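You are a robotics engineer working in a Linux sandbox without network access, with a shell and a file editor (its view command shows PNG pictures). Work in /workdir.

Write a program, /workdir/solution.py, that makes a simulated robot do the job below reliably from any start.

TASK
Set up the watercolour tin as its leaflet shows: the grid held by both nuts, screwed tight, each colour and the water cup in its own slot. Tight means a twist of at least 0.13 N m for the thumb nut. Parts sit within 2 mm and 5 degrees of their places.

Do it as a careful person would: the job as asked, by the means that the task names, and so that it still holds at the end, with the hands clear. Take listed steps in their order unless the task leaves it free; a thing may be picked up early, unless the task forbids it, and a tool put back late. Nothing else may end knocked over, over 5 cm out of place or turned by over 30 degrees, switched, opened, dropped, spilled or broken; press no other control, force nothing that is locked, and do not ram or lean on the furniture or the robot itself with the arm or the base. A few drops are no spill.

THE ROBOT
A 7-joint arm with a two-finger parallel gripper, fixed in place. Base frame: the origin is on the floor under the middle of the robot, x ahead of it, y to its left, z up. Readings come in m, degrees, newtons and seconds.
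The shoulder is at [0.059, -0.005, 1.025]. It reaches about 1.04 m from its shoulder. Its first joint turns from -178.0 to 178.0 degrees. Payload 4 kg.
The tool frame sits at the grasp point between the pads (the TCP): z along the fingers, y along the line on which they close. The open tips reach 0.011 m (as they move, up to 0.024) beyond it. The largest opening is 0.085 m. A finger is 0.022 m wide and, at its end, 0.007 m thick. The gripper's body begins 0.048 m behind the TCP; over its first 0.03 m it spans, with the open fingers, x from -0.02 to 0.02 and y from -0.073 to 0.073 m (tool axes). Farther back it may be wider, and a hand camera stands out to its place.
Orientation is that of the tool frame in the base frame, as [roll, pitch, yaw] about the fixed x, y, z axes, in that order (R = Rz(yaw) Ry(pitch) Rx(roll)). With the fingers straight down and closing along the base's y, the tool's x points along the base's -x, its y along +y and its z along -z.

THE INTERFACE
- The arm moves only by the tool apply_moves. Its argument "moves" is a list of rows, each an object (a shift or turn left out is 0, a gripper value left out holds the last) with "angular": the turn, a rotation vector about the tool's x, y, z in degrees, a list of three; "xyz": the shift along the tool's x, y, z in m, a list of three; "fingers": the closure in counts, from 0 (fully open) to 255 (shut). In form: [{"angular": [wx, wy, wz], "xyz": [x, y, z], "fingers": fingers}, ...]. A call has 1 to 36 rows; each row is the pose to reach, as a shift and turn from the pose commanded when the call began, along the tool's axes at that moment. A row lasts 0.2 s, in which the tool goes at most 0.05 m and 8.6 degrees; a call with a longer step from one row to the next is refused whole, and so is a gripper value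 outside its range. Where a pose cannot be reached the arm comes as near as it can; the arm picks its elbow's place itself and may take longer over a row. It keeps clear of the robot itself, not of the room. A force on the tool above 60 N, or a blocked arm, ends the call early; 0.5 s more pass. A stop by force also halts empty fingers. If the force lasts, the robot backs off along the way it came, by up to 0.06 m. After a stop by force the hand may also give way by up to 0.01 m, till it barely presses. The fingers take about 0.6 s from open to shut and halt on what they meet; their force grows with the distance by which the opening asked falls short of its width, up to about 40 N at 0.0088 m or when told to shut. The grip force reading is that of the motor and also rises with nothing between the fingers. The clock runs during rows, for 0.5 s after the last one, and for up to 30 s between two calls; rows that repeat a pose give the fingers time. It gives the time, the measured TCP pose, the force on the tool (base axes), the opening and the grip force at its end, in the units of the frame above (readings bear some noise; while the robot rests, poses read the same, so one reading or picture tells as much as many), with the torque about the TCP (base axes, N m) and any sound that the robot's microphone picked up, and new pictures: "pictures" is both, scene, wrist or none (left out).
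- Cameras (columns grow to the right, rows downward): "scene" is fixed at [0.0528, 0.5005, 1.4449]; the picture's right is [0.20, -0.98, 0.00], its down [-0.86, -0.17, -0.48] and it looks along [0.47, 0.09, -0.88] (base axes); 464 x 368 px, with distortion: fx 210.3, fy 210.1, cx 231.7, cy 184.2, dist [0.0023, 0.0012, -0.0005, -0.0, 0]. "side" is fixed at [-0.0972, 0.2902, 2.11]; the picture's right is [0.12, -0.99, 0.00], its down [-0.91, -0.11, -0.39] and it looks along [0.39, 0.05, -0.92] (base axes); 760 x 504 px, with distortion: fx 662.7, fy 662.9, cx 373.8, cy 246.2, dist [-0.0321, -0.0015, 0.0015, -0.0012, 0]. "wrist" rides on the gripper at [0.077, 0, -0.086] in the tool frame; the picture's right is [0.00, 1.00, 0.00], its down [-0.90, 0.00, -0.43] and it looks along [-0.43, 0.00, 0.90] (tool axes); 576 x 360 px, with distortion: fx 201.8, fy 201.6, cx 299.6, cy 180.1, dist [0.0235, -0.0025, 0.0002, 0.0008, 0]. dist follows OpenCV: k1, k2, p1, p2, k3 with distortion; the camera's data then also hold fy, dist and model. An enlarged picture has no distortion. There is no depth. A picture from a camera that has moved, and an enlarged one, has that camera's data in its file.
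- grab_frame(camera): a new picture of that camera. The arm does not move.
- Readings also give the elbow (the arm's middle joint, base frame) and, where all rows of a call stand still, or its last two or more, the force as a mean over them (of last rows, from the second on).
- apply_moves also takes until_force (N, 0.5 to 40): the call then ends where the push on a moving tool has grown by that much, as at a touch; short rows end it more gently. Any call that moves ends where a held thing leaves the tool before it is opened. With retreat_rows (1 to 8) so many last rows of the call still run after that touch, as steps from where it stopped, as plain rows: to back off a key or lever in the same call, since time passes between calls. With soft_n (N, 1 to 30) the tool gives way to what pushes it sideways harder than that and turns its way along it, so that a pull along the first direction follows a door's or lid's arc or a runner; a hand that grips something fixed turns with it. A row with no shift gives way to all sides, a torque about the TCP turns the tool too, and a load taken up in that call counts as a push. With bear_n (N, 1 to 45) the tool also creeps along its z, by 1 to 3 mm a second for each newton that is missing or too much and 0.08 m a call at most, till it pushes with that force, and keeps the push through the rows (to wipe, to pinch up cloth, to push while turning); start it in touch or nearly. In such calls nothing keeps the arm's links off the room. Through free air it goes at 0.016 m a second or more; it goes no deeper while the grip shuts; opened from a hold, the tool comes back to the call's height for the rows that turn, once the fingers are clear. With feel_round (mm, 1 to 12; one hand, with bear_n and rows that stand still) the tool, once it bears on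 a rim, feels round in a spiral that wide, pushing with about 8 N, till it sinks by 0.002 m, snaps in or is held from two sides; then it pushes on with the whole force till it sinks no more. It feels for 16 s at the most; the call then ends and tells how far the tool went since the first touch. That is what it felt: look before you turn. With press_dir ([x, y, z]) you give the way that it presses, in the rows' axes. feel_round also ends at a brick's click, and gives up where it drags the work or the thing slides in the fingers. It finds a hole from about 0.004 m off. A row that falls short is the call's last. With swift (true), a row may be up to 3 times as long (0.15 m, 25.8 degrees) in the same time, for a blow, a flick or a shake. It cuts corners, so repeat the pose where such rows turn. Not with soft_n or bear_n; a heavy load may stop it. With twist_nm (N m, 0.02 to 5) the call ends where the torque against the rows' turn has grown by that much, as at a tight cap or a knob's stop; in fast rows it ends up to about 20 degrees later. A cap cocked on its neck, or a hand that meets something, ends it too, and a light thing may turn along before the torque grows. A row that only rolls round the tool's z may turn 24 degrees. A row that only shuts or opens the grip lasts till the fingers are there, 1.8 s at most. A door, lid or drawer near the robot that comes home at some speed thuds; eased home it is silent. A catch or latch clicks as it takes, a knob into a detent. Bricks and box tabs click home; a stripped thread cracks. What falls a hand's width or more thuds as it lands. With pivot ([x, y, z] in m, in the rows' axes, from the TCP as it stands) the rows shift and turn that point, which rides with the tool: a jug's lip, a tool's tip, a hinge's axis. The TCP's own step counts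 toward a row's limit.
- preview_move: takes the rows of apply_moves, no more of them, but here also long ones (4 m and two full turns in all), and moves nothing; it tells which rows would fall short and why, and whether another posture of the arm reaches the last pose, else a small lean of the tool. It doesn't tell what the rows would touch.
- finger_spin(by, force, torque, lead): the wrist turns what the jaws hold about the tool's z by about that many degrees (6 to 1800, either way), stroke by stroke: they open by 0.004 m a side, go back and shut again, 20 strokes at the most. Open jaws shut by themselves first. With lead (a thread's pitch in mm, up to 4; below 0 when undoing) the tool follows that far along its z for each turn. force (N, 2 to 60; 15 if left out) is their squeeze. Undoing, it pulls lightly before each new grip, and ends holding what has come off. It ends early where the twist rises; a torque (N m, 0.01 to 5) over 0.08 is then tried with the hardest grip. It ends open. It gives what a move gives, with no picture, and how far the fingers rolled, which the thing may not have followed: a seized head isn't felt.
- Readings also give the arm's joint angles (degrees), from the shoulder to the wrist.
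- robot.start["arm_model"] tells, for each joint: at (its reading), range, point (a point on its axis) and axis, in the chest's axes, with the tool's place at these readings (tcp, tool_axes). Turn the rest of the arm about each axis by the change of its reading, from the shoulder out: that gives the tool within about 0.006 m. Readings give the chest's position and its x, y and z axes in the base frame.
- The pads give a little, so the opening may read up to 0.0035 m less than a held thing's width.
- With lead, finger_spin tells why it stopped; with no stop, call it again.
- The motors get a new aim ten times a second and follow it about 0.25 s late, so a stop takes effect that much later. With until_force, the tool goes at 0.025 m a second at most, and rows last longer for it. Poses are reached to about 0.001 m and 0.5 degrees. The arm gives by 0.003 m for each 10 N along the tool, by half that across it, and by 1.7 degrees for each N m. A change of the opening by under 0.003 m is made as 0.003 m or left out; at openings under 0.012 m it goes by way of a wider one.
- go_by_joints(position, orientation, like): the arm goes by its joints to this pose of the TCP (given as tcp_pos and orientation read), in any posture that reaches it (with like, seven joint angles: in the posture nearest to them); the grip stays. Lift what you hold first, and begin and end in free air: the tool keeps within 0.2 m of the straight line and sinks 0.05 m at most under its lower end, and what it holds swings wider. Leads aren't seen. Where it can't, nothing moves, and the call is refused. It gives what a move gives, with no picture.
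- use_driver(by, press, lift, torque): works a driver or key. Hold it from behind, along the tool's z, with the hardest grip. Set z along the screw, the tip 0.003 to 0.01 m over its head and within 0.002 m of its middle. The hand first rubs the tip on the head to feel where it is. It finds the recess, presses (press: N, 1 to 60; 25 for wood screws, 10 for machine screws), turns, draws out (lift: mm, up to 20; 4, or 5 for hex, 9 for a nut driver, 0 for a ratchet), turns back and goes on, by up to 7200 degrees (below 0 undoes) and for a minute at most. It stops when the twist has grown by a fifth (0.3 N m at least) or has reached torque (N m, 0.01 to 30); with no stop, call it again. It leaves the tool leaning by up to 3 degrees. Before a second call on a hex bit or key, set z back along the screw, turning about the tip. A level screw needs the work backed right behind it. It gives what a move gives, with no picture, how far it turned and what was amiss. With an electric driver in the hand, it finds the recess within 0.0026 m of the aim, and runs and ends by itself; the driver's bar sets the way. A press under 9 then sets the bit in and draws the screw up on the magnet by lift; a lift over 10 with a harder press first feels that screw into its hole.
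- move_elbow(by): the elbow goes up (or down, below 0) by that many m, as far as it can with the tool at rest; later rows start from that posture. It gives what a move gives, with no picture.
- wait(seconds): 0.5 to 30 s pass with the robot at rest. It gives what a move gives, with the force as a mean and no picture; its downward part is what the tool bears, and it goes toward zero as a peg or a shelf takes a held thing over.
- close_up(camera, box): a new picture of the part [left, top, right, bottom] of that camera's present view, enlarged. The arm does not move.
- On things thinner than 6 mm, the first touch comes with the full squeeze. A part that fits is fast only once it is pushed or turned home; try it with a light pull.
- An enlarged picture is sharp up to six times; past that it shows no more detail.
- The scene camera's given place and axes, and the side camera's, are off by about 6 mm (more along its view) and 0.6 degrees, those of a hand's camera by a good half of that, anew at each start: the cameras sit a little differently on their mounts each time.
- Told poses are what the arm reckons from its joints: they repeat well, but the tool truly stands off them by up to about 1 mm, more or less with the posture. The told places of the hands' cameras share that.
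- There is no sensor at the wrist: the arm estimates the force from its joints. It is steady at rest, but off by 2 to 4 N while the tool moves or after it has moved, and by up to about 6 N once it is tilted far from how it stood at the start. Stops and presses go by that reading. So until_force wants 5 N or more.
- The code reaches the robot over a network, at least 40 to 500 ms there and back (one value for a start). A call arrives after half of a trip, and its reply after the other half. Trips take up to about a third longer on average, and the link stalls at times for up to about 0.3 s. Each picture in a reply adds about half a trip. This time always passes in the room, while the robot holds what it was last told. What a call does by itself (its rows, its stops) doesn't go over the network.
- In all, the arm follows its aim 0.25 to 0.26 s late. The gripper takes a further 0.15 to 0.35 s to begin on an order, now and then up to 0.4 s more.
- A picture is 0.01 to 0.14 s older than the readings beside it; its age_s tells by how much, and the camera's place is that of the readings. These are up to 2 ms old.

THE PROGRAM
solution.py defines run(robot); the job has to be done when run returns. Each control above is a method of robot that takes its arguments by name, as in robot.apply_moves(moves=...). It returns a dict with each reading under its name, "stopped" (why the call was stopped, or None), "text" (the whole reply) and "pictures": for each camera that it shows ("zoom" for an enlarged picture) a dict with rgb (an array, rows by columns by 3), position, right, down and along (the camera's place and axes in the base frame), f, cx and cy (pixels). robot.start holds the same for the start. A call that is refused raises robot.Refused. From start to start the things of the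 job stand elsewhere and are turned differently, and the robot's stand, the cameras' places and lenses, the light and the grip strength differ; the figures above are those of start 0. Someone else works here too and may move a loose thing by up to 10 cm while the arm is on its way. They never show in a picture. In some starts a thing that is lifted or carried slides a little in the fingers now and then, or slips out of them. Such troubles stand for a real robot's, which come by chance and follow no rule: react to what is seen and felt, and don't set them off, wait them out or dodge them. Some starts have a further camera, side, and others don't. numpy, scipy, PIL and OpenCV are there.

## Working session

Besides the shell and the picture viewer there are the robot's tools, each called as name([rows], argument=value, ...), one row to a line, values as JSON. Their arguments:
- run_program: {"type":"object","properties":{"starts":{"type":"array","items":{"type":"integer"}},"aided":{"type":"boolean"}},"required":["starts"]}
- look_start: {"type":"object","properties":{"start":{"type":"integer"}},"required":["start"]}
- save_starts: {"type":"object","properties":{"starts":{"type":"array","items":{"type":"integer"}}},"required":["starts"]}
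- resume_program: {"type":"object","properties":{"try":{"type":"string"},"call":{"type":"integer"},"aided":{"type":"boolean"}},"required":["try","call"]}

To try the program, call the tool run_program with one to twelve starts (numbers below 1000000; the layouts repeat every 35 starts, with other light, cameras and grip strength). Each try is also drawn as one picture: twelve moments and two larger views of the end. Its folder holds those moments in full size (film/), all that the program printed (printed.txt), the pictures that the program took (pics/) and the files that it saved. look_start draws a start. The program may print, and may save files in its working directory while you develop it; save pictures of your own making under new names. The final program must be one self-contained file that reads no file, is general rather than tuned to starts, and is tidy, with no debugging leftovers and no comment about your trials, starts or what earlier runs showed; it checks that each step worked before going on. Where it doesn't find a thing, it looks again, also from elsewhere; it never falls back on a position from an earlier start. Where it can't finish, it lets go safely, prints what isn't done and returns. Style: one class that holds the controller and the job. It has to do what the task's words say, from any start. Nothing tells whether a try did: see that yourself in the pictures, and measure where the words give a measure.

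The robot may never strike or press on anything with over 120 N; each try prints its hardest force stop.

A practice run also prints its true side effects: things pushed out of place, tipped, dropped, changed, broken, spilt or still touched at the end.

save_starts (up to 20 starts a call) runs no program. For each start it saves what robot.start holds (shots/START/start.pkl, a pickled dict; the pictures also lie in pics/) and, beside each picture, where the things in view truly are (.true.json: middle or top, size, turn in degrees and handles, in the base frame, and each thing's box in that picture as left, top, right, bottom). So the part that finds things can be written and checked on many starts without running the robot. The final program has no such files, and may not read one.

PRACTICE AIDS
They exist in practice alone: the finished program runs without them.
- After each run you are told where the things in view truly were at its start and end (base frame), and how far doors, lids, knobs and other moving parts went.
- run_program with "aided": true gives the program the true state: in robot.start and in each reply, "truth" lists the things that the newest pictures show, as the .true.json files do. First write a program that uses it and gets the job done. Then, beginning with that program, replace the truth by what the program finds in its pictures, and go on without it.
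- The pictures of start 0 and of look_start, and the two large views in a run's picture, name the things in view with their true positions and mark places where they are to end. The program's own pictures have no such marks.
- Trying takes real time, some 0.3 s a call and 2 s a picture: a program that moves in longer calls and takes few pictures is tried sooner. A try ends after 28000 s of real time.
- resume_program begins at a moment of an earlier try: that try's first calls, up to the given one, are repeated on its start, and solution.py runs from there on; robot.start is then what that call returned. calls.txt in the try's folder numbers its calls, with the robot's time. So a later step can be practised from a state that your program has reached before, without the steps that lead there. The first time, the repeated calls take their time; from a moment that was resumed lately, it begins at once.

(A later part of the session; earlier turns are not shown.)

```bash
cd /workdir && wc -l src/*.py && cat tools/build.sh && cat src/y_job.py
```

```text
  100 src/a_geom.py
  135 src/b_shapes.py
  129 src/c_fit.py
  183 src/d_find.py
   86 src/e_hand.py
   74 src/f_grip.py
  173 src/g_search.py
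  662 src/y_job.py
    4 src/z_run.py
 1546 total
#!/bin/bash
cd /workdir
if [ "$1" = final ]; then cat src/*.py | grep -v 'self\.note(' > solution.py; else cat src/[a-y]_*.py dev/debug.py dev/$1.py > solution.py; fi
python3 -m py_compile solution.py


# ---------------------------------------------------------------- the controller and the job

SURE, LIKELY = 0.65, 0.5
TRIES = 6
NUT_TORQUE, NUT_PITCH = 0.22, 1.0


class Trouble(Exception):
    """A step did not work out."""


class TinSetter:
    def __init__(self, robot):
        self.robot = robot
        self.read(robot.start)
        joint = robot.start["arm_model"]["point"][1]
        self.shoulder = np.add(robot.start["chest position"], joint @ np.array(robot.start["chest axes"]))
        wide = view_of(robot.start["pictures"]["wrist"])
        self.lens = Rec(f=wide.f, centre=wide.centre, size=np.array(wide.rgb.shape[1::-1]),
                        pose=inverse(self.tool) @ wide.pose, calibrated=False)
        self.white = self.grounds = self.empty_grid = None
        self.tin = self.grid = self.leaflet = self.held = None
        self.boards, self.parts = [], []
        self.placed, self.done = set(), set()

    # ------------------------------------------------------------ arm, fingers and camera

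    def read(self, reply):
        self.reply, self.gap = reply, reply["finger_gap"]
        self.tool = shift(*reply["tcp_pos"])
        self.tool[:3, :3] = Rotation.from_euler("xyz", reply["orientation"], degrees=True).as_matrix()

    def send(self, poses, gap=None, **options):
        """Run a row for each pose, in as few calls as fit. False if the arm was stopped on the way."""
        while poses:
            count = 36 if len(poses) <= 36 else 20
            steps = [inverse(self.tool) @ pose for pose in poses[:count]]
            count = next((k for k, s in enumerate(steps) if k and np.linalg.norm(rotation_vector(s)) > 160), count)
            fingers = {} if gap is None else {"fingers": int(np.clip(round((OPEN - gap) * 3000), 0, 255))}
            rows = [dict(xyz=s[:3, 3].tolist(), angular=rotation_vector(s).tolist(), **fingers) for s in steps[:count]]
            self.read(self.robot.apply_moves(moves=rows, **options))
            poses = poses[count:]
            if self.held and self.gap < self.held.gap - 0.0025:
                name, self.held = self.held.model.name, None
                raise Trouble(f"the {name} slipped out of the fingers")
            if self.reply["stopped"] or "stopped in row" in self.reply["text"]:
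                return False
        return True

    def follow(self, path, gap=None):
        """Go along a path through free air and come to rest at its end."""
        self.send(path + path[-1:] * 2, gap)
        if not close_to(self.tool, path[-1], 0.006, 3):
            raise Trouble("the arm did not get to where it was sent")

    def move(self, goal, gap=None):
        self.follow(straight(self.tool, goal, self.shoulder, 0.02), gap)

    def feel(self, goal, force=6, step=0.002):
        """Go towards a pose gently, till something is touched. Gives the height that is left."""
        self.send(straight(self.tool, goal, self.shoulder, step), until_force=force)
        return self.tool[2, 3] - goal[2, 3]

    def set_gap(self, gap):
        self.send([self.tool] * 3, gap)

    def lift(self, height):
        self.send([raised(self.tool, share * height) for share in (0.08, 0.25, 0.5, 0.8, 1)])

    def travel(self, goal, gap=None, step=0.035):
        """Go to a pose by the first of several routes that keeps clear of everything known."""
        points, obstacles = hand_points(round(self.gap, 3)), self.obstacles()
        if self.held:
            points = np.vstack([points, surface_points(body_of(self.held.model, self.held.pose), 0.012)])
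        least = min(0.008, 0.8 * clearance(points, [self.tool, goal], obstacles))
        routes = []
        for rise, pull in ((0, 0), (0.04, 0), (0.04, 0.08), (0.1, 0.08), (0.1, 0.16), (0.2, 0.2)):
            stops = [self.tool] + [self.drawn_in(p, rise, pull) for p in (self.tool, goal) if rise] + [goal]
            path = [p for a, b in zip(stops, stops[1:]) for p in straight(a, b, self.shoulder, step)]
            routes.append((clearance(points, path, obstacles), path))
            if routes[-1][0] >= least:
                break
        self.follow(max(routes, key=lambda route: route[0])[1], gap)

    def drawn_in(self, pose, rise, pull):
        outward = (pose[:3, 3] - self.shoulder) * (1, 1, 0)
        pull = np.clip(np.linalg.norm(outward) - 0.36, 0, pull)
        return placed(pose, pose[:3, 3] + rise * Z - pull * unit(outward))

    def viewed(self, picture):
        view = view_of(picture)
        view.pose, view.white = self.tool @ self.lens.pose, self.white
        view.tool, view.gap, view.hand = self.tool, self.gap, gripper_blocks(self.gap, self.tool)
        return view

    def look(self, point, span):
        """An enlarged picture from the hand's camera, span metres high at a point."""
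        lens, local = self.lens, mapped(inverse(self.tool @ self.lens.pose), point)
        half = lens.size / 2 * np.clip(span * lens.f / local[2] / lens.size[1], 1 / 6, 0.95)
        middle = np.clip(pixels(lens, local), half, lens.size - half)
        box = np.r_[np.ceil(middle - half), np.floor(middle + half)].astype(int).tolist()
        return self.viewed(self.robot.close_up(camera="wrist", box=box)["pictures"]["zoom"])

    def overview(self):
        return self.viewed(self.robot.grab_frame(camera="wrist")["pictures"]["wrist"])

    def go_above(self, x, y, height, yaw=90, pitch=15):
        """Put the camera above a point given in the tin's axes, with the fingers open."""
        tool = self.tin @ pointing_down(yaw, pitch)
        self.travel(placed(tool, mapped(self.tin, (x, y, height)) - tool[:3, :3] @ self.lens.pose[:3, 3]), OPEN)

    def look_into_tin(self):
        self.go_above(0, 0, 0.24)
        return self.look(self.tin[:3, 3], 0.2)

    # ------------------------------------------------------------ what is in the way

    def placed_parts(self, but=None, margin=0.0):
        return [body_of(PLACES[name].model, self.grid @ PLACES[name].pose, margin) for name in self.placed - {but}]

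    def fixtures(self, ribs=True):
        """Table, boards, tin, grid and what is in it, as blocks."""
        solids = [block(self.tin @ shift(z=-0.1), (3, 3, 0.2)),
                  block(self.tin @ shift(z=FLOOR / 2), (0.28, 0.15, FLOOR))]
        for side in (1, -1):
            solids += [block(self.tin @ shift(side * 0.1385, 0, RIM / 2), (0.003, 0.15, RIM)),
                       block(self.tin @ shift(0, side * 0.0735, RIM / 2), (0.28, 0.003, RIM))]
        if self.grid is not None and not (self.held and self.held.model is GRID):
            solids.append(body_of(GRID, self.grid))
            solids += [block(self.grid @ rib.pose, 2 * rib.half) for rib in GRID.solids if ribs]
        return solids + self.boards + self.placed_parts()

    def obstacles(self, target=None):
        """Everything but the target. Unseen space to the left and right of the work counts as wall."""
        solids = self.fixtures(ribs=not (target and target.model is GRID))
        solids += [body_of(p.model, p.pose) for p in self.parts if p is not target]
        if self.leaflet is not None:
            solids.append(block(self.leaflet @ LEAFLET.slab, (0.44, 0.3, 0.06)))
        for side in (1, -1):
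            extent = max([0.42] + [side * mapped(inverse(self.tin), p.pose[:3, 3])[0] for p in self.parts])
            solids.append(block(self.tin @ shift(side * (extent + 0.32)), (0.4, 2, 2)))
        return solids

    def ground_at(self, point):
        """The height of whatever lies under a point; half-way up near an edge."""
        around, heights = point + 0.01 * spokes(8), np.full(8, self.tin[2, 3])
        for plate in self.boards + [body_of(GRID, self.grid)]:
            over = np.all(np.abs(mapped(plate.back, around))[:, :2] < plate.half[:2], axis=1)
            heights[over] = np.maximum(heights[over], plate.pose[2, 3] + plate.half[2])
        return heights.mean()

    # ------------------------------------------------------------ getting to know the table

    def face_tin(self):
        """Bring the arm into its working posture above the tin, looking round for it if need be."""
        tins = [find_tin(view_of(picture), self.shoulder) for picture in self.robot.start["pictures"].values()]
        bearings = [heading(tin[:3, 3] - self.shoulder) for tin in tins if tin is not None]
        bearings += [heading(self.tool[:3, 3] - self.shoulder) + swing for swing in (0, 45, -45, 90, -90)]
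        rise = self.shoulder[2] + 0.08 - self.tool[2, 3]
        self.send([self.drawn_in(self.tool, share * rise, share * 0.1) for share in np.linspace(0.125, 1, 8)], OPEN)
        for bearing in bearings:
            tool = placed(pointing_down(bearing, 20), self.shoulder + mapped(turn(Z, bearing), (0.39, 0, 0.08)))
            angles = Rotation.from_matrix(tool[:3, :3]).as_euler("xyz", degrees=True)
            try:
                self.read(self.robot.go_by_joints(position=tool[:3, 3].tolist(), orientation=angles.tolist(),
                                                  like=[float(bearing), 10, 0, 85, 0, 65, 0]))
            except self.robot.Refused:
                continue
            view = self.overview()
            self.tin = find_tin(view, self.shoulder)
            if self.tin is not None:
                floor = face_points((0.35, 0.17, 2 * FLOOR), 2, 1)
                self.white = np.median(face_colours(view, self.tin, floor, Z), axis=0)
                return
        raise Trouble("the tin is nowhere to be seen")

    def calibrate(self):
        """Find how the camera sits on the hand, from the tin seen from three sides and from the fingertips."""
        views, tips = [], []
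        for x, y, height, yaw, pitch in ((-0.08, -0.02, 0.2, 170, 0), (0.08, -0.02, 0.2, 10, 0),
                                         (0, 0.02, 0.22, 90, 30)):
            self.go_above(x, y, height, yaw, pitch)
            views.append(self.look(mapped(self.tin, (0.3 * x, 0, 0)), 1.15 * height))
        for gap in (OPEN, 0.035):
            self.set_gap(gap)
            tips.append(self.look(mapped(self.tool, (0, 0, tip_reach(gap) - 0.008)), 0.025 + gap / 2))
        values, score = calibration(views, tips, self.tin)
        self.note("calibrate", values, score, calibration_scene(views, tips, self.tin, values))
        if score < SURE:
            raise Trouble("the views of the tin do not agree")
        self.lens.pose, self.lens.calibrated = self.lens.pose @ nudged(np.eye(4), values[:6]), True
        self.tin = nudged(self.tin, values[6:])

    def map_table(self):
        """Find tin, grid, boards and leaflet from high above."""
        for x, y, height in ((0, -0.05, 0.46), (-0.15, -0.08, 0.42), (0.15, -0.08, 0.42)):
            self.go_above(x, y, height, pitch=18)
            view = self.overview()
            cover = view.hand + ([body_of(GRID, self.grid)] if "grid" in self.done else [])
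            tin = refined(view, TIN, self.tin, (4, 3, 2), cover, ON_TABLE)
            if agreement(view, TIN, tin, cover) < SURE:
                tin = find_tin(view, self.shoulder)
                if tin is None:
                    continue
                tin = placed(tin, ground_point(view, shown_at(view, tin[:3, 3]), self.tin[2, 3]))
                tin = refined(view, TIN, tin, (4, 3, 2), view.hand, ON_TABLE)
            grid = tin @ inverse(self.tin) @ self.grid if "grid" in self.done else find_grid(view, tin)
            self.tin, self.boards, self.leaflet = tin, find_boards(view, tin), find_leaflet(view, tin)
            self.note("map", view, grid)
            if grid is not None:
                self.grid, self.grounds = facing(grid, self.shoulder), ground_colours(view, tin)
                return
        raise Trouble("the tin or the grid is nowhere to be seen")

    def missing(self):
        """The kinds of part of which not all have been seen well."""
        seen = [p.model for p in self.parts if p.score > SURE] + [PLACES[name].model for name in self.placed]
        return [model for model in (PAN, CUP, NUT)
                if sum(m is model for m in seen) < sum(place.model is model for place in PLACES.values())]

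    def survey(self):
        """Find every loose thing anew: on the table and, if one is still lacking, in the tin."""
        self.map_table()
        self.parts = []
        for x, y in ((-0.36, -0.13), (0, -0.13), (0.33, -0.13), (0.33, 0.05), (0, 0.05), (-0.3, 0.03)):
            if self.missing():
                self.go_above(x, y, 0.38)
                view = self.look(mapped(self.tin, (x, y + 0.03, 0)), 0.37)
                known = [body_of(TIN, self.tin, 0.004), body_of(GRID, self.grid, 0.008)]
                known += [block(self.leaflet @ LEAFLET.slab, (0.44, 0.3, 0.05))] if self.leaflet is not None else []
                self.search(view, known, functools.partial(oddness, view, *self.grounds))
        if self.missing() and "grid" in self.done:
            view = self.look_into_tin()
            self.search(view, self.placed_parts(margin=0.004),
                        lambda scale, _: changes(view, self.grid, self.empty_grid, scale))

    def search(self, view, known, odd_pixels):
        """Have a close look at everything small and unknown that stands out in a picture."""
        ground = self.tin[2, 3]
        scale = view.f / (view.pose[2, 3] - ground) / 1000
        mask = covered(view, known + [body_of(p.model, p.pose, 0.006) for p in self.parts if p.score > SURE])
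        mask |= cv2.dilate(covered(view, view.hand).astype(np.uint8), np.ones((15, 15))) > 0
        odd = odd_pixels(scale, mask) * ~mask
        self.note("search", view, odd, scale)
        for uv in spots(odd, scale)[:16]:
            point = ground_point(view, uv, ground + 0.016)
            sure = [body_of(p.model, p.pose) for p in self.parts if p.score > SURE]
            if (self.missing() and in_picture(view, uv, 15) and np.linalg.norm((point - self.shoulder)[:2]) < 1
                    and all(distance_to(solid, point) > 0.006 for solid in sure)):
                close = self.look(point, 0.1)
                sighting = self.sight(close, point, self.ground_at(point))
                self.note("sighting", close, point, sighting)
                self.record(sighting)

    def sight(self, view, point, ground, models=(PAN, CUP, NUT), guess=None):
        """The part that shows near a point. Outside the tin, what it lies on tells how far away it is."""
        sighting = recognise(view, point, ground, models, view.hand, guess)
        if np.any(np.abs(mapped(inverse(self.tin), sighting.pose[:3, 3]))[:2] > TIN.size[:2] / 2):
            sighting.pose = rested(view, sighting, self.fixtures())
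< truncated lines 277-391 >
...ools.product(self.boards, (-0.6, -0.2, 0.2, 0.6), (-0.55, 0, 0.55)):
            spot = mapped(board.pose, board.half * (x, y, 1))
            cost = 1000 * max(0.06 - min(distance_to(solid, spot) for solid in others), 0)
            cost += 400 * max(abs(np.linalg.norm((spot - self.shoulder)[:2]) - 0.53) - 0.1, 0)
            cost += 20 * np.linalg.norm(spot - self.tool[:3, 3])
            for roll in (0, 45, -45, 90, -90):
                tool = pointing_down(heading(spot - self.shoulder) + roll, pitch)
                bottom = min(lowest(model, tool @ hold), mapped(tool, points)[:, 2].min() - 0.001)
                tool = placed(tool, spot - mapped(tool, hold[:3, 3]) * (1, 1, 0) - bottom * Z)
                if in_reach(tool, self.shoulder) and in_reach(raised(tool, 0.05), self.shoulder):
                    options.append((cost + 0.02 * abs(roll), tool))
        return (tool for _, tool in sorted(options, key=lambda option: option[0])
                if clearance(points, [raised(tool, 0.002), tool @ shift(z=-STAND_OFF)], obstacles) > 0.001)

    def set_down(self):
        """Put the held thing down, the grid where it came from and a part on a board. Gives its pose."""
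        model, hold = self.held.model, self.held.pose
        tool = self.grid @ inverse(hold) if model is GRID else next(self.parking_poses(), None)
        if tool is None:
            raise Trouble("there is no free place to set a part down")
        self.travel(raised(tool, 0.035))
        self.feel(raised(tool, 0.006), 8, 0.005)
        self.feel(raised(tool, -0.001))
        pose = self.tool @ hold
        self.let_go(0.012)
        self.note("set_down", model, pose)
        return pose if model is GRID else settled(model, pose, self.ground_at(pose[:3, 3]))

    def measure_hold(self, view):
        """Find how the held thing sits between the pads, where it may have slid or swung."""
        model, pads, fits = self.held.model, self.tool @ shift(z=tip_reach(self.gap) - 0.005), []
        reaches, spread = ((4, 3, 2, 1, 0.7), FREE) if model is GRID else ((2, 1.5, 1, 0.7, 0.5), (2, 2, 2, 3, 4, 3))
        for x, z, swing in itertools.product((0, 0.004, -0.004), (0, 0.004), (0, 10, -10)):
            guess = pads @ shift(x, 0, z) @ turn(Y, swing) @ inverse(pads) @ self.tool @ self.held.pose
            pose = refined(view, model, guess, reaches, view.hand, spread)
            fits.append((agreement(view, model, pose, view.hand) + 0.03 * (x == z == swing == 0), pose))
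        score, pose = max(fits, key=lambda fit: fit[0])
        self.note("hold", inverse(self.tool) @ pose, score, view)
        if score < LIKELY:
            raise Trouble(f"the {model.name} does not sit in the fingers as it should")
        self.held.pose = inverse(self.tool) @ pose
        return body_of(model, pose, 0.001)

    # ------------------------------------------------------------ the grid

    def take_grid(self):
        part = Rec(model=GRID, pose=self.grid)
        for _ in range(3):
            planned = self.best_grip(part)
            if planned is None:
                break
            self.travel(planned.tool @ shift(z=-STAND_OFF), planned.opening)
            view = self.look(mapped(planned.tool, (0.02, 0, 0.03)), 0.15)
            self.grid = part.pose = refined(view, GRID, self.grid, (6, 4, 3, 2, 1, 1), view.hand, (8, 8, 8, 4, 4, 8))
            self.note("fit", "grid", view, [(GRID, self.grid, view.hand)])
            if agreement(view, GRID, self.grid, view.hand) < SURE:
                raise Trouble("the grid is not where it was")
            grip = self.best_grip(part)
            if grip and close_to(grip.tool, planned.tool, 0.012, 16):
                return self.pinch(part, grip, 0.01)
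        raise Trouble("there is no way to grip the grid")

    def grid_tool(self, height):
        """The tool pose that holds the grid over the studs, at a height above the tin's floor."""
        poses = [self.tin @ shift(z=FLOOR + height) @ turn(Z, half) @ inverse(self.held.pose) for half in (0, 180)]
        return min(poses, key=lambda pose: angle_between(pose[:3, 0], self.tool[:3, 0]))

    def aim_grid(self, height):
        """Hold the grid above the studs and measure both it and the tin."""
        self.move(self.grid_tool(height))
        view = self.look(mapped(self.tool, (0.04, 0, 0.035)), 0.15)
        cover = view.hand + [self.measure_hold(view)]
        tin = refined(view, TIN, self.tin, (3, 2, 1.5, 1, 0.7), cover, (2, 2, 1, 0.01, 0.01, 1))
        self.note("fit", "held grid", view, [(GRID, self.tool @ self.held.pose, view.hand), (TIN, tin, cover)])
        if agreement(view, TIN, tin, cover) < SURE:
            raise Trouble("the tin is not where it was")
        self.tin = tin

    def fit_grid(self):
        self.take_grid()
        self.travel(self.grid_tool(0.045), step=0.025)
        self.aim_grid(0.03)
        for offset in NUDGES:
            self.aim_grid(STUD_TOP)
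            goal = self.tin @ shift(*offset) @ inverse(self.tin) @ self.grid_tool(0)
            self.feel(raised(goal, STUD_TOP - FLOOR + 0.002))
            self.note("error", self.tin @ shift(z=FLOOR))
            left = self.feel(raised(goal, -0.003))
            self.note("error", self.tin @ shift(z=FLOOR))
            if left < 0.006:
                break
        else:
            raise Trouble("the grid does not go onto the studs")
        self.let_go(0.012)
        self.grid = self.tin @ shift(z=FLOOR)
        view = self.look_into_tin()
        grid = refined(view, GRID, self.grid, (4, 3, 2, 1, 1), view.hand)
        tin = refined(view, TIN, self.tin, (3, 2, 1.5, 1, 0.7), view.hand + [body_of(GRID, grid)], LEVEL)
        self.note("fit", "seated grid", view, [(GRID, grid, view.hand), (TIN, tin, view.hand)])
        self.note("pose", "grid in tin", inverse(tin) @ grid)
        if agreement(view, GRID, grid, view.hand) < SURE or not close_to(grid, tin @ shift(z=FLOOR), 0.004, 1.2):
            raise Trouble("the grid does not lie flat on the studs")
        self.follow_grid(view, view.hand)
        self.empty_grid, view.frame = view, self.grid

    def follow_grid(self, view, cover):
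        """Bring the pose of the seated grid, and of the tin with it, up to date."""
        cover = cover + self.placed_parts(margin=0.001)
        grid = refined(view, GRID, self.grid, (4, 3, 2, 1.5, 1, 0.7, 0.5), cover, (2, 2, 1, 0.01, 0.01, 1))
        self.note("grid", view, grid, cover)
        if agreement(view, GRID, grid, cover) < LIKELY:
            raise Trouble("the tin is not where it was")
        self.grid, self.tin = grid, raised(grid, self.tin[2, 3] - grid[2, 3])

    # ------------------------------------------------------------ nuts, pans and cup

    def seating_tool(self, name):
        """The tool pose that has the held part in its place."""
        place, hold = self.grid @ PLACES[name].pose, self.held.pose
        tool = self.grid @ pointing_down(0 if self.held.model is CUP else 90)
        if self.held.model is not NUT:
            tool = min((place @ turn(Z, half) @ inverse(hold) for half in (0, 180)),
                       key=lambda pose: angle_between(pose[:3, 0], tool[:3, 0]))
        return placed(tool, place[:3, 3] - tool[:3, :3] @ hold[:3, 3])

    def aim(self, name, height):
        """Hold the part above its place and measure both. Gives the tool pose that seats it."""
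        for _ in range(3):
            goal = self.seating_tool(name)
            self.move(raised(goal, height))
            view = self.look(mapped(self.tool, self.held.pose[:3, 3]) - 0.012 * Z, 0.08)
            self.follow_grid(view, view.hand + [self.measure_hold(view)])
            offset, tilt = (0.0015, 4) if self.held.model is NUT else (0.008, 8)
            if abs(self.held.pose[0, 3]) > offset or angle_between(self.held.pose[:3, 2], -Z) > tilt:
                raise Trouble(f"the {name} sits askew in the fingers")
            if close_to(goal, self.seating_tool(name), 0.004, 3):
                break
        return self.seating_tool(name)

    def offset_from_place(self, name, view):
        """Where a part shows at or above its place, in that place's axes; None if it doesn't."""
        model, place = PLACES[name].model, self.grid @ PLACES[name].pose
        cover = view.hand + [body_of(GRID, self.grid)] + self.placed_parts(but=name)
        poses = [refined(view, model, raised(place, rise), (2, 1.5, 1, 0.7, 0.5), cover, (2, 2, 3, 4, 4, 4))
                 for rise in (0, 0.003, 0.006)]
        best = max((judged(view, model, pose, cover) for pose in poses), key=lambda sighting: sighting.score)
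        self.note("placed", name, view, best, cover, inverse(place) @ best.pose)
        return inverse(place) @ best.pose if best.score > LIKELY else None

    def is_seated(self, name):
        offset = self.offset_from_place(name, self.look(mapped(self.grid, PLACES[name].pose[:3, 3]), 0.07))
        return (offset is not None and np.hypot(*offset[:2, 3]) < 0.003 and offset[2, 3] < 0.0048
                and angle_between(offset[:3, 2], Z) < 6)

    def fit_part(self, name):
        """Lower a pan or the cup into its slot."""
        self.take(name)
        self.travel(raised(self.seating_tool(name), 0.045))
        for offset in NUDGES:
            goal = self.aim(name, 0.026)
            goal = self.grid @ shift(*offset) @ inverse(self.grid) @ goal
            self.move(raised(goal, PLATE + 0.004))
            self.note("error", self.grid @ PLACES[name].pose)
            left = self.feel(raised(goal, 0.0015))
            self.note("error", self.grid @ PLACES[name].pose)
            if left < 0.002:
                break
        else:
            raise Trouble(f"the {name} does not go into its slot")
        self.let_go(0.005)
        if not self.is_seated(name):
            raise Trouble(f"the {name} does not sit in its slot")
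        self.placed.add(name)

    def spin(self, degrees):
        """Turn the nut between the fingers, then lift the hand and unwind the wrist. True if the nut got tight."""
        wrist = self.reply["joint angles"][-1]
        self.held = None
        self.read(self.robot.finger_spin(by=degrees, force=15, torque=NUT_TORQUE, lead=NUT_PITCH))
        self.note("spin")
        tight = "rose to the torque" in self.reply["text"]
        self.let_go(0, 0.025)
        winding = wrist - self.reply["joint angles"][-1]
        rolls = np.linspace(0, winding, int(abs(winding) / 8) + 2)[1:]
        self.follow([placed(turn(Z, roll) @ self.tool, self.tool[:3, 3]) for roll in rolls], 0.034)
        return tight

    def start_nut(self, name):
        """Stand a nut on its stud and give it its first turns."""
        self.take(name)
        self.travel(raised(self.seating_tool(name), 0.045))
        goal = raised(self.aim(name, 0.024), STUD_TOP - FLOOR - PLATE)
        self.move(raised(goal, 0.003))
        self.note("error", self.grid @ PLACES[name].pose)
        self.feel(raised(goal, -0.004))
        self.note("error", self.grid @ PLACES[name].pose)
        self.placed.add(name)
        self.spin(720)

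    def fit_nut(self, name):
        """Run a nut down its stud till it is seen on the grid and has twice taken the full twist."""
        if name not in self.placed:
            self.start_nut(name)
        place, tight = PLACES[name].pose, 0
        grip = pointing_down(90) @ shift(z=NUT.tip_depth - tip_reach(NUT.size[0]))
        for _ in range(8):
            self.travel(raised(self.grid @ place @ grip, 0.025), 0.034)
            view = self.look(mapped(self.grid, place[:3, 3]), 0.08)
            self.follow_grid(view, view.hand + [body_of(NUT, raised(self.grid @ place, 0.006))])
            offset = self.offset_from_place(name, view)
            if offset is None or np.hypot(*offset[:2, 3]) > 0.004:
                self.placed.remove(name)
                raise Trouble(f"the {name} is not on its stud")
            if tight >= 2 and offset[2, 3] < 0.0025:
                return
            tool = self.grid @ place @ shift(*offset[:2, 3], max(offset[2, 3], 0)) @ grip
            self.move(raised(tool, 0.012))
            if self.feel(tool, 8, 0.003) > 0.002:
                self.let_go(0)
                raise Trouble(f"the fingers met something above the {name}")
            tight = tight + 1 if self.spin(90 if tight else 1800) else 0
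        raise Trouble(f"the {name} does not get tight")

    # ------------------------------------------------------------ the whole job

    def steps_left(self):
        return [name for name in ("grid", *PLACES) if name not in self.done]

    def take_stock(self):
        """Empty the hand and find everything anew."""
        if self.held:
            self.lift(0.03)
            self.set_down()
        if not self.lens.calibrated:
            self.face_tin()
            self.calibrate()
        self.survey()

    def inspect(self):
        """Look over the finished tin from above; a part that does not sit right is to be done again."""
        view = self.look_into_tin()
        self.follow_grid(view, view.hand)
        self.go_above(0, 0, 0.19)
        amiss = [name for name in PLACES if not self.is_seated(name)]
        self.done -= set(amiss)
        self.placed -= {name for name in amiss if PLACES[name].model is not NUT}
        if amiss:
            raise Trouble("not seated: " + ", ".join(amiss))

    def work(self):
        """Do the leaflet's steps in their order; after a mishap, take stock and go on."""
        failures, unsure = collections.Counter(), True
        while self.steps_left() and failures[self.steps_left()[0]] < TRIES:
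            name = self.steps_left()[0]
            try:
                if unsure:
                    self.take_stock()
                    unsure = False
                if name == "grid":
                    self.fit_grid()
                elif PLACES[name].model is NUT:
                    self.fit_nut(name)
                else:
                    self.fit_part(name)
                self.done.add(name)
                self.note("done", name)
                if not self.steps_left():
                    self.inspect()
            except (Trouble, self.robot.Refused) as trouble:
                print(f"Setback at the {name}: {trouble}.")
                self.note("trouble", name, trouble)
                failures[name], unsure = failures[name] + 1, True
        if self.steps_left():
            self.give_up()
        else:
            print("The tin is set up.")

    def give_up(self):
        """Lower what is held till it touches, let go and lift the hand clear."""
        print("Not done:", ", ".join(self.steps_left()))
        try:
            if self.held:
                self.feel(raised(self.tool, self.tin[2, 3] - mapped(self.tool, self.held.pose[:3, 3])[2]))
                self.let_go(0.012)
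            self.lift(0.08)
        except (Trouble, self.robot.Refused) as trouble:
            print(f"The hand may not be clear: {trouble}.")
```

```bash
cd /workdir && sed -n 275,395p src/y_job.py
```

```text
    def choose(self, name):
        """The loose part that belongs in a place. The pans share out the colours among them."""
        found = sorted((p for p in self.parts if p.model is PLACES[name].model), key=lambda p: -p.score)
        if name in PAINTS and found:
            names = [n for n in PAINTS if n not in self.placed]
            costs = [[paint_mismatch(p.paint, n) + 5 * max(SURE - p.score, 0) for n in names] for p in found]
            found = [found[row] for row, column in zip(*linear_sum_assignment(costs)) if names[column] == name
                     and costs[row][column] < min(paint_mismatch(found[row].paint, n) for n in PAINTS) + 2]
        if not found:
            raise Trouble(f"the {name} is nowhere to be seen")
        return found[0]

    # ------------------------------------------------------------ taking and setting down

    def best_grip(self, part):
        """The cheapest grip that is in reach and clear of everything else, or None."""
        obstacles, best = self.obstacles(part), None
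        grips = [g for g in (rib_grips(part.pose) if part.model is GRID else grips_for(part))
                 if in_reach(g.tool, self.shoulder) and in_reach(g.tool @ shift(z=-STAND_OFF), self.shoulder)]
        for grip in grips:
            grip.cost += 0.03 * np.linalg.norm(rotation_vector(inverse(self.tool) @ grip.tool))
            grip.cost += 0.2 * max(abs(lean_and_roll(grip.tool, self.shoulder)[1]) - 110, 0)
        for grip in sorted(grips, key=lambda g: g.cost):
            if best and grip.cost > best.cost:
                break
            across = 2 * np.abs(mapped(inverse(grip.tool) @ part.pose, corners(part.model))[:, 1]).max()
            path = [grip.tool @ shift(z=-back) for back in (0, 0.012, 0.03, STAND_OFF)]
            closed = clearance(hand_points(grip.width), path[:1], obstacles)
            for spare in (0.014, 0.008, 0.005) if closed > 0.001 else ():
                opening = round((grip.width if part.model is GRID else across) + spare, 3)
                room = min(clearance(hand_points(opening), path, obstacles), closed)
                cost = grip.cost + 6000 * max(0.003 - room, 0) + 0.4 / spare - 0.4 / 0.014
                if room > 0.001 and (best is None or cost < best.cost):
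                    best = Rec(tool=grip.tool, width=grip.width, final=grip.final, cost=cost, opening=opening)
        return best

    def next_pick(self, name):
        """The part to pick up next and its grip: the one for this place, or a neighbour that is in its way."""
        wanted = self.choose(name)
        for part in sorted(self.parts, key=lambda p: np.linalg.norm(p.pose[:3, 3] - wanted.pose[:3, 3])):
            grip = self.best_grip(part) if close_to(part.pose, wanted.pose, 0.08, 180) else None
            if grip:
                grip.final &= part is wanted
                return part, grip
        raise Trouble(f"there is no way to grip the {name}")

    def pinch(self, part, grip, squeeze):
        """Go down on a part from the stand-off, close the fingers on it and lift it."""
        self.move(grip.tool @ shift(z=-0.03), grip.opening)
        if self.feel(grip.tool, 8, 0.004) > 0.002:
            self.let_go(0)
            raise Trouble(f"the fingers met something above the {part.model.name}")
        self.set_gap(grip.width - squeeze)
        self.note("pinch", part, grip)
        if abs(self.gap - grip.width + 0.0005) > 0.0025:
            self.let_go(max(grip.opening - self.gap, 0.004))
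            raise Trouble(f"the fingers missed the {part.model.name}")
        self.held = Rec(model=part.model, pose=squared(part.model, inverse(self.tool) @ part.pose), gap=self.gap)
        self.parts = [p for p in self.parts if p is not part]
        self.lift(0.05)

    def let_go(self, spare, back=STAND_OFF):
        """Open the fingers a little and draw them back."""
        self.held = None
        if spare:
            self.set_gap(self.gap + spare)
        self.send([self.tool @ shift(z=-share * back) for share in (0.1, 0.35, 0.7, 1, 1)])

    def observe(self, part):
        """Bring a part's pose and colour up to date from where the hand is."""
        view = self.look(part.pose[:3, 3], 0.08)
        ground = max(lowest(part.model, part.pose), self.tin[2, 3])
        sighting = self.sight(view, part.pose[:3, 3], ground, (part.model,), part.pose)
        self.note("observe", part, sighting, view)
        if sighting.score < LIKELY:
            raise Trouble(f"the {part.model.name} is not where it was")
        part.pose, part.score = sighting.pose, sighting.score
        if part.model is PAN and sighting.paint.trust >= part.paint.trust:
            part.paint = sighting.paint

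    def take(self, name):
        """Get a part into the hand, upright and square. One that lies badly is set down on a board first."""
        for _ in range(12):
            part, planned = self.next_pick(name)
            self.travel(planned.tool @ shift(z=-STAND_OFF), planned.opening)
            self.observe(part)
            same, grip = self.next_pick(name)
            if same is part and close_to(grip.tool, planned.tool, 0.012, 16):
                self.pinch(part, grip, 0.006)
                if grip.final:
                    return
                part.pose = self.set_down()
                self.parts.append(part)
        raise Trouble(f"the {name} could not be taken upright")

    def parking_poses(self):
        """Tool poses that stand the held part on a board, as nearly upright as the hand can turn it; best first."""
        model, hold, options = self.held.model, self.held.pose, []
        pitch, points = release_pitch(hold)[0], hand_points(round(self.gap + 0.012, 3))
        obstacles, others = self.obstacles(), [body_of(p.model, p.pose) for p in self.parts]
        others += [body_of(TIN, self.tin), body_of(GRID, self.grid)]
        for board, x, y in itertools.product(self.boards, (-0.6, -0.2, 0.2, 0.6), (-0.55, 0, 0.55)):
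            spot = mapped(board.pose, board.half * (x, y, 1))
            cost = 1000 * max(0.06 - min(distance_to(solid, spot) for solid in others), 0)
            cost += 400 * max(abs(np.linalg.norm((spot - self.shoulder)[:2]) - 0.53) - 0.1, 0)
            cost += 20 * np.linalg.norm(spot - self.tool[:3, 3])
            for roll in (0, 45, -45, 90, -90):
                tool = pointing_down(heading(spot - self.shoulder) + roll, pitch)
                bottom = min(lowest(model, tool @ hold), mapped(tool, points)[:, 2].min() - 0.001)
                tool = placed(tool, spot - mapped(tool, hold[:3, 3]) * (1, 1, 0) - bottom * Z)
                if in_reach(tool, self.shoulder) and in_reach(raised(tool, 0.05), self.shoulder):
                    options.append((cost + 0.02 * abs(roll), tool))
        return (tool for _, tool in sorted(options, key=lambda option: option[0])
                if clearance(points, [raised(tool, 0.002), tool @ shift(z=-STAND_OFF)], obstacles) > 0.001)

    def set_down(self):
        """Put the held thing down, the grid where it came from and a part on a board. Gives its pose."""
        model, hold = self.held.model, self.held.pose
        tool = self.grid @ inverse(hold) if model is GRID else next(self.parking_poses(), None)
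        if tool is None:
            raise Trouble("there is no free place to set a part down")
```

```bash
cd /workdir && cat src/a_geom.py src/b_shapes.py
```

```text
import collections
import functools
import itertools
from types import SimpleNamespace as Rec

import cv2
import numpy as np
from scipy.optimize import linear_sum_assignment
from scipy.spatial.transform import Rotation

X, Y, Z = np.eye(3)


# ---------------------------------------------------------------- poses (4 x 4, metres, degrees)

def shift(x=0.0, y=0.0, z=0.0):
    pose = np.eye(4)
    pose[:3, 3] = x, y, z
    return pose


def turn(axis, degrees=1.0):
    pose = np.eye(4)
    pose[:3, :3] = cv2.Rodrigues(np.radians(np.asarray(axis, float) * degrees))[0]
    return pose


def placed(pose, point):
    """The orientation of pose, at another point."""
    pose = pose.copy()
    pose[:3, 3] = point
    return pose


def nudged(pose, change):
    """Pose shifted by change[:3] (mm) and turned about its own origin by change[3:] (degrees), in base axes."""
    return placed(turn(change[3:]) @ pose, pose[:3, 3] + np.asarray(change[:3]) / 1000)


def inverse(pose):
    return placed(np.pad(pose[:3, :3].T, (0, 1)) + np.diag([0, 0, 0, 1.0]), -pose[:3, :3].T @ pose[:3, 3])


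def mapped(pose, points):
    return np.asarray(points) @ pose[:3, :3].T + pose[:3, 3]


def unit(v):
    return v / (np.linalg.norm(v, axis=-1, keepdims=True) + 1e-12)


def rotation_vector(pose):
    return Rotation.from_matrix(pose[:3, :3]).as_rotvec(degrees=True)


def angle_between(a, b):
    return np.degrees(np.arccos(np.clip(unit(a) @ unit(b), -1, 1)))


def heading(v):
    return np.degrees(np.arctan2(v[1], v[0]))


def wrapped(degrees):
    return (degrees + 180) % 360 - 180


def close_to(a, b, distance, degrees):
    change = inverse(a) @ b
    return np.linalg.norm(change[:3, 3]) <= distance and np.linalg.norm(rotation_vector(change)) <= degrees


def aligning(a, b):
    """The smallest turn that takes direction a to direction b."""
    return turn(unit(np.cross(a, b)), angle_between(a, b))


def pointing_down(yaw, pitch=0.0):
    """Tool orientation with the camera towards yaw; a positive pitch swings the fingers that way, too."""
    return turn(Z, yaw) @ turn(X, 180) @ turn(Y, pitch)


def block(pose, size):
    return Rec(pose=pose, back=inverse(pose), half=np.asarray(size) / 2)


def distance_to(solid, points):
    """Signed distance from points to a block."""
    excess = np.abs(mapped(solid.back, points)) - solid.half
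    return np.linalg.norm(np.maximum(excess, 0), axis=-1) + np.minimum(excess.max(-1), 0)


def hidden_by(solid, eye, points):
    """Which of the points a block hides from the eye."""
    start = mapped(solid.back, eye)
    ray = mapped(solid.back, points) - start + 1e-12
    a, b = (-solid.half - start) / ray, (solid.half - start) / ray
    enter, leave = np.minimum(a, b).max(-1), np.maximum(a, b).min(-1)
    return (enter < leave) & (enter < 1) & (leave > 0)


# ---------------------------------------------------------------- edge models
# A model is a table with a row per edge point: place, normals of the two faces that meet there, kind, tone.
# Tone tells whether the thing is lighter (1) or darker (-1) than what lies behind it, 0 if that varies.

CONVEX, CONCAVE, OUTLINE = 0, 1, 2


def edge_rows(points, first, second, kind, tone):
    points = np.asarray(points, float)
    columns = [points, first, second, [kind], [tone]]
    return np.hstack([np.broadcast_to(c, (len(points), np.shape(c)[-1])) for c in columns])


def rectangle_edges(centre, size, count, face=Z, wall=1, kind=CONVEX, tone=0):
    """A level rectangle where a face meets walls that look outward (wall 1) or inward (-1)."""
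    rows = []
    for (out, along), sign in itertools.product(((0, 1), (1, 0)), (1, -1)):
        extent = max(0.42 * size[along], size[along] / 2 - 0.005)
        steps = np.linspace(-extent, extent, count[along])[:, None] * np.eye(3)[along]
        normal = sign * np.eye(3)[out]
        rows.append(edge_rows(np.add(centre, normal * size[out] / 2 + steps), face, wall * normal, kind, tone))
    return np.vstack(rows)


def box_edges(centre, size, count, kind=CONVEX, tone=0):
    rows = [rectangle_edges(centre + s * Z * size[2] / 2, size, count, s * Z, 1, kind, tone) for s in (1, -1)]
    for a, b in itertools.product((1, -1), repeat=2):
        steps = np.linspace(-0.38, 0.38, count[2])[:, None] * size[2] * Z
        rows.append(edge_rows(centre + steps + (a * size[0] / 2, b * size[1] / 2, 0), a * X, b * Y, kind, tone))
    return np.vstack(rows)


def spokes(count, phase=0.0):
    angles = 2 * np.pi * (np.arange(count) + phase) / count
    return np.c_[np.cos(angles), np.sin(angles), np.zeros(count)]


def circle_edges(centre, diameter, count, face=Z, wall=1, kind=CONVEX, tone=0):
    return edge_rows(centre + spokes(count) * diameter / 2, face, wall * spokes(count), kind, tone)


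def barrel_edges(centre, diameter, heights, tone=0):
    return np.vstack([edge_rows(centre + spokes(48) * diameter / 2 + h * Z, spokes(48, -0.5), spokes(48, 0.5),
                                OUTLINE, tone) for h in heights])


# ---------------------------------------------------------------- the kit
# Tin and grid: origin under their middle, x to the right and y away from the robot. Small parts: origin in the middle.

FLOOR, RIM, STUD_TOP, STUD_X = 0.004, 0.0142, 0.016, 0.108
PLATE, RIB_TOP, RIB_X = 0.006, 0.022, 0.0575
BOARD, BOARD_SIZES = 0.009, ((0.24, 0.27), (0.28, 0.2))
PAINTS = {"yellow pan": (0.82, 0.69, 0.14), "orange pan": (0.85, 0.46, 0.15), "red pan": (0.68, 0.18, 0.16),
          "pink pan": (0.87, 0.45, 0.60), "purple pan": (0.38, 0.23, 0.51), "blue pan": (0.24, 0.32, 0.65),
          "teal pan": (0.22, 0.56, 0.60), "green pan": (0.24, 0.48, 0.24), "brown pan": (0.40, 0.26, 0.18),
          "black pan": (0.15, 0.14, 0.14)}
SLOTS = {name: (0.034 * (k % 5 - 2), 0.035 if k < 5 else -0.035) for k, name in enumerate(PAINTS)}


def tin_model():
    outer, inner = (0.28, 0.15), (0.2742, 0.1442)
    edges = [rectangle_edges(RIM * Z, outer, (60, 32), Z, 1, OUTLINE, -1),
             rectangle_edges(0 * Z, outer, (60, 32), -Z, 1, OUTLINE, -1),
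             rectangle_edges(RIM * Z, inner, (60, 32), Z, -1, OUTLINE, -1),
             rectangle_edges(FLOOR * Z, inner, (60, 32), Z, -1, CONCAVE, 1)]
    for stud in (STUD_X * X, -STUD_X * X):
        edges += [circle_edges(stud + STUD_TOP * Z, 0.0059, 16, Z, 1, OUTLINE, -1),
                  barrel_edges(stud, 0.0059, np.linspace(0.007, 0.014, 4), -1)]
    return Rec(name="tin", edges=np.vstack(edges), solids=[], size=np.array([*outer, RIM]))


def grid_model():
    edges = [rectangle_edges(PLATE * Z, (0.25, 0.122), (40, 20), tone=1),
             rectangle_edges(PLATE * Z, (0.0512, 0.0232), (10, 5), wall=-1, tone=1)]
    edges += [rectangle_edges((x, y, PLATE), (0.0232, 0.0372), (5, 8), wall=-1, tone=1) for x, y in SLOTS.values()]
    edges += [circle_edges((s * STUD_X, 0, PLATE), 0.007, 12, wall=-1, tone=1) for s in (1, -1)]
    ribs = [block(shift(s * RIB_X, 0, RIB_TOP / 2), (0.034, 0.004, RIB_TOP)) for s in (1, -1)]
    return Rec(name="grid", edges=np.vstack(edges), solids=ribs, size=np.array([0.25, 0.122, PLATE]))


def pan_model():
    body, centre = np.array([0.022, 0.0361, 0.0147]), -0.00115 * Z
    shell = box_edges(centre, body, (6, 10, 4), tone=1)
    paint = box_edges(0.007 * Z, (0.0192, 0.0334, 0.0016), (6, 10, 1), OUTLINE, -1)
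    return Rec(name="pan", edges=np.vstack([shell, paint]), solids=[block(shift(*centre), body - 2e-4)],
               size=np.array([0.022, 0.036, 0.017]), tip_depth=0.0, outline=box_edges(centre, body, (4, 6, 3), tone=1))


def cup_model():
    size = np.array([0.05, 0.022, 0.028])
    edges = [box_edges(0 * Z, size, (12, 6, 6), tone=1), rectangle_edges(0.014 * Z, (0.0443, 0.0163), (12, 6), wall=-1, tone=1)]
    return Rec(name="cup", edges=np.vstack(edges), solids=[block(shift(), size - 2e-4)],
               size=size, tip_depth=-0.005, outline=box_edges(0 * Z, size, (7, 4, 4), tone=1))


def nut_model():
    rims = [circle_edges(s * 0.007 * Z, 0.0218, 32, s * Z) for s in (1, -1)]
    bores = [circle_edges(s * 0.007 * Z, 0.0071, 14, s * Z, -1) for s in (1, -1)]
    edges = np.vstack(rims + bores + [barrel_edges(0 * Z, 0.0218, np.linspace(-0.0045, 0.0045, 5))])
    return Rec(name="nut", edges=edges, solids=[block(shift(), (0.015, 0.015, 0.0136))],
               size=np.array([0.022, 0.022, 0.014]), tip_depth=0.0035, outline=np.vstack(rims)[::2])


def leaflet_model():
    """The printed face of the tent card; origin in the middle of its foot."""
    face = rectangle_edges(0.14 * Y, (0.42, 0.28), (40, 30), tone=1)
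    lean = turn(X, 70)
    face[:, :9] = np.hstack([mapped(lean, face[:, k:k + 3]) for k in (0, 3, 6)])
    return Rec(name="leaflet", edges=face, solids=[], slab=lean @ shift(0, 0.14, -0.02))


TIN, GRID, PAN, CUP, NUT, LEAFLET = tin_model(), grid_model(), pan_model(), cup_model(), nut_model(), leaflet_model()

# The leaflet's steps after the grid, in their order, with each part's place in the grid's axes.
PLACES = {"left nut": Rec(model=NUT, pose=shift(-STUD_X, 0, PLATE + 0.007)),
          "right nut": Rec(model=NUT, pose=shift(STUD_X, 0, PLATE + 0.007)),
          **{name: Rec(model=PAN, pose=shift(x, y, PAN.size[2] / 2)) for name, (x, y) in SLOTS.items()},
          "water cup": Rec(model=CUP, pose=shift(z=CUP.size[2] / 2))}


def body_of(model, pose, margin=0.0):
    """A thing as a block."""
    return block(pose @ shift(z=model.size[2] / 2 * (model is GRID or model is TIN)), model.size + margin)


def corners(model):
    if model is NUT:
        return np.vstack([spokes(16) * 0.011 + s * 0.007 * Z for s in (1, -1)])
    return np.array(list(itertools.product((-0.5, 0.5), repeat=3))) * model.size


def lowest(model, pose):
    return mapped(pose, corners(model))[:, 2].min()
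```

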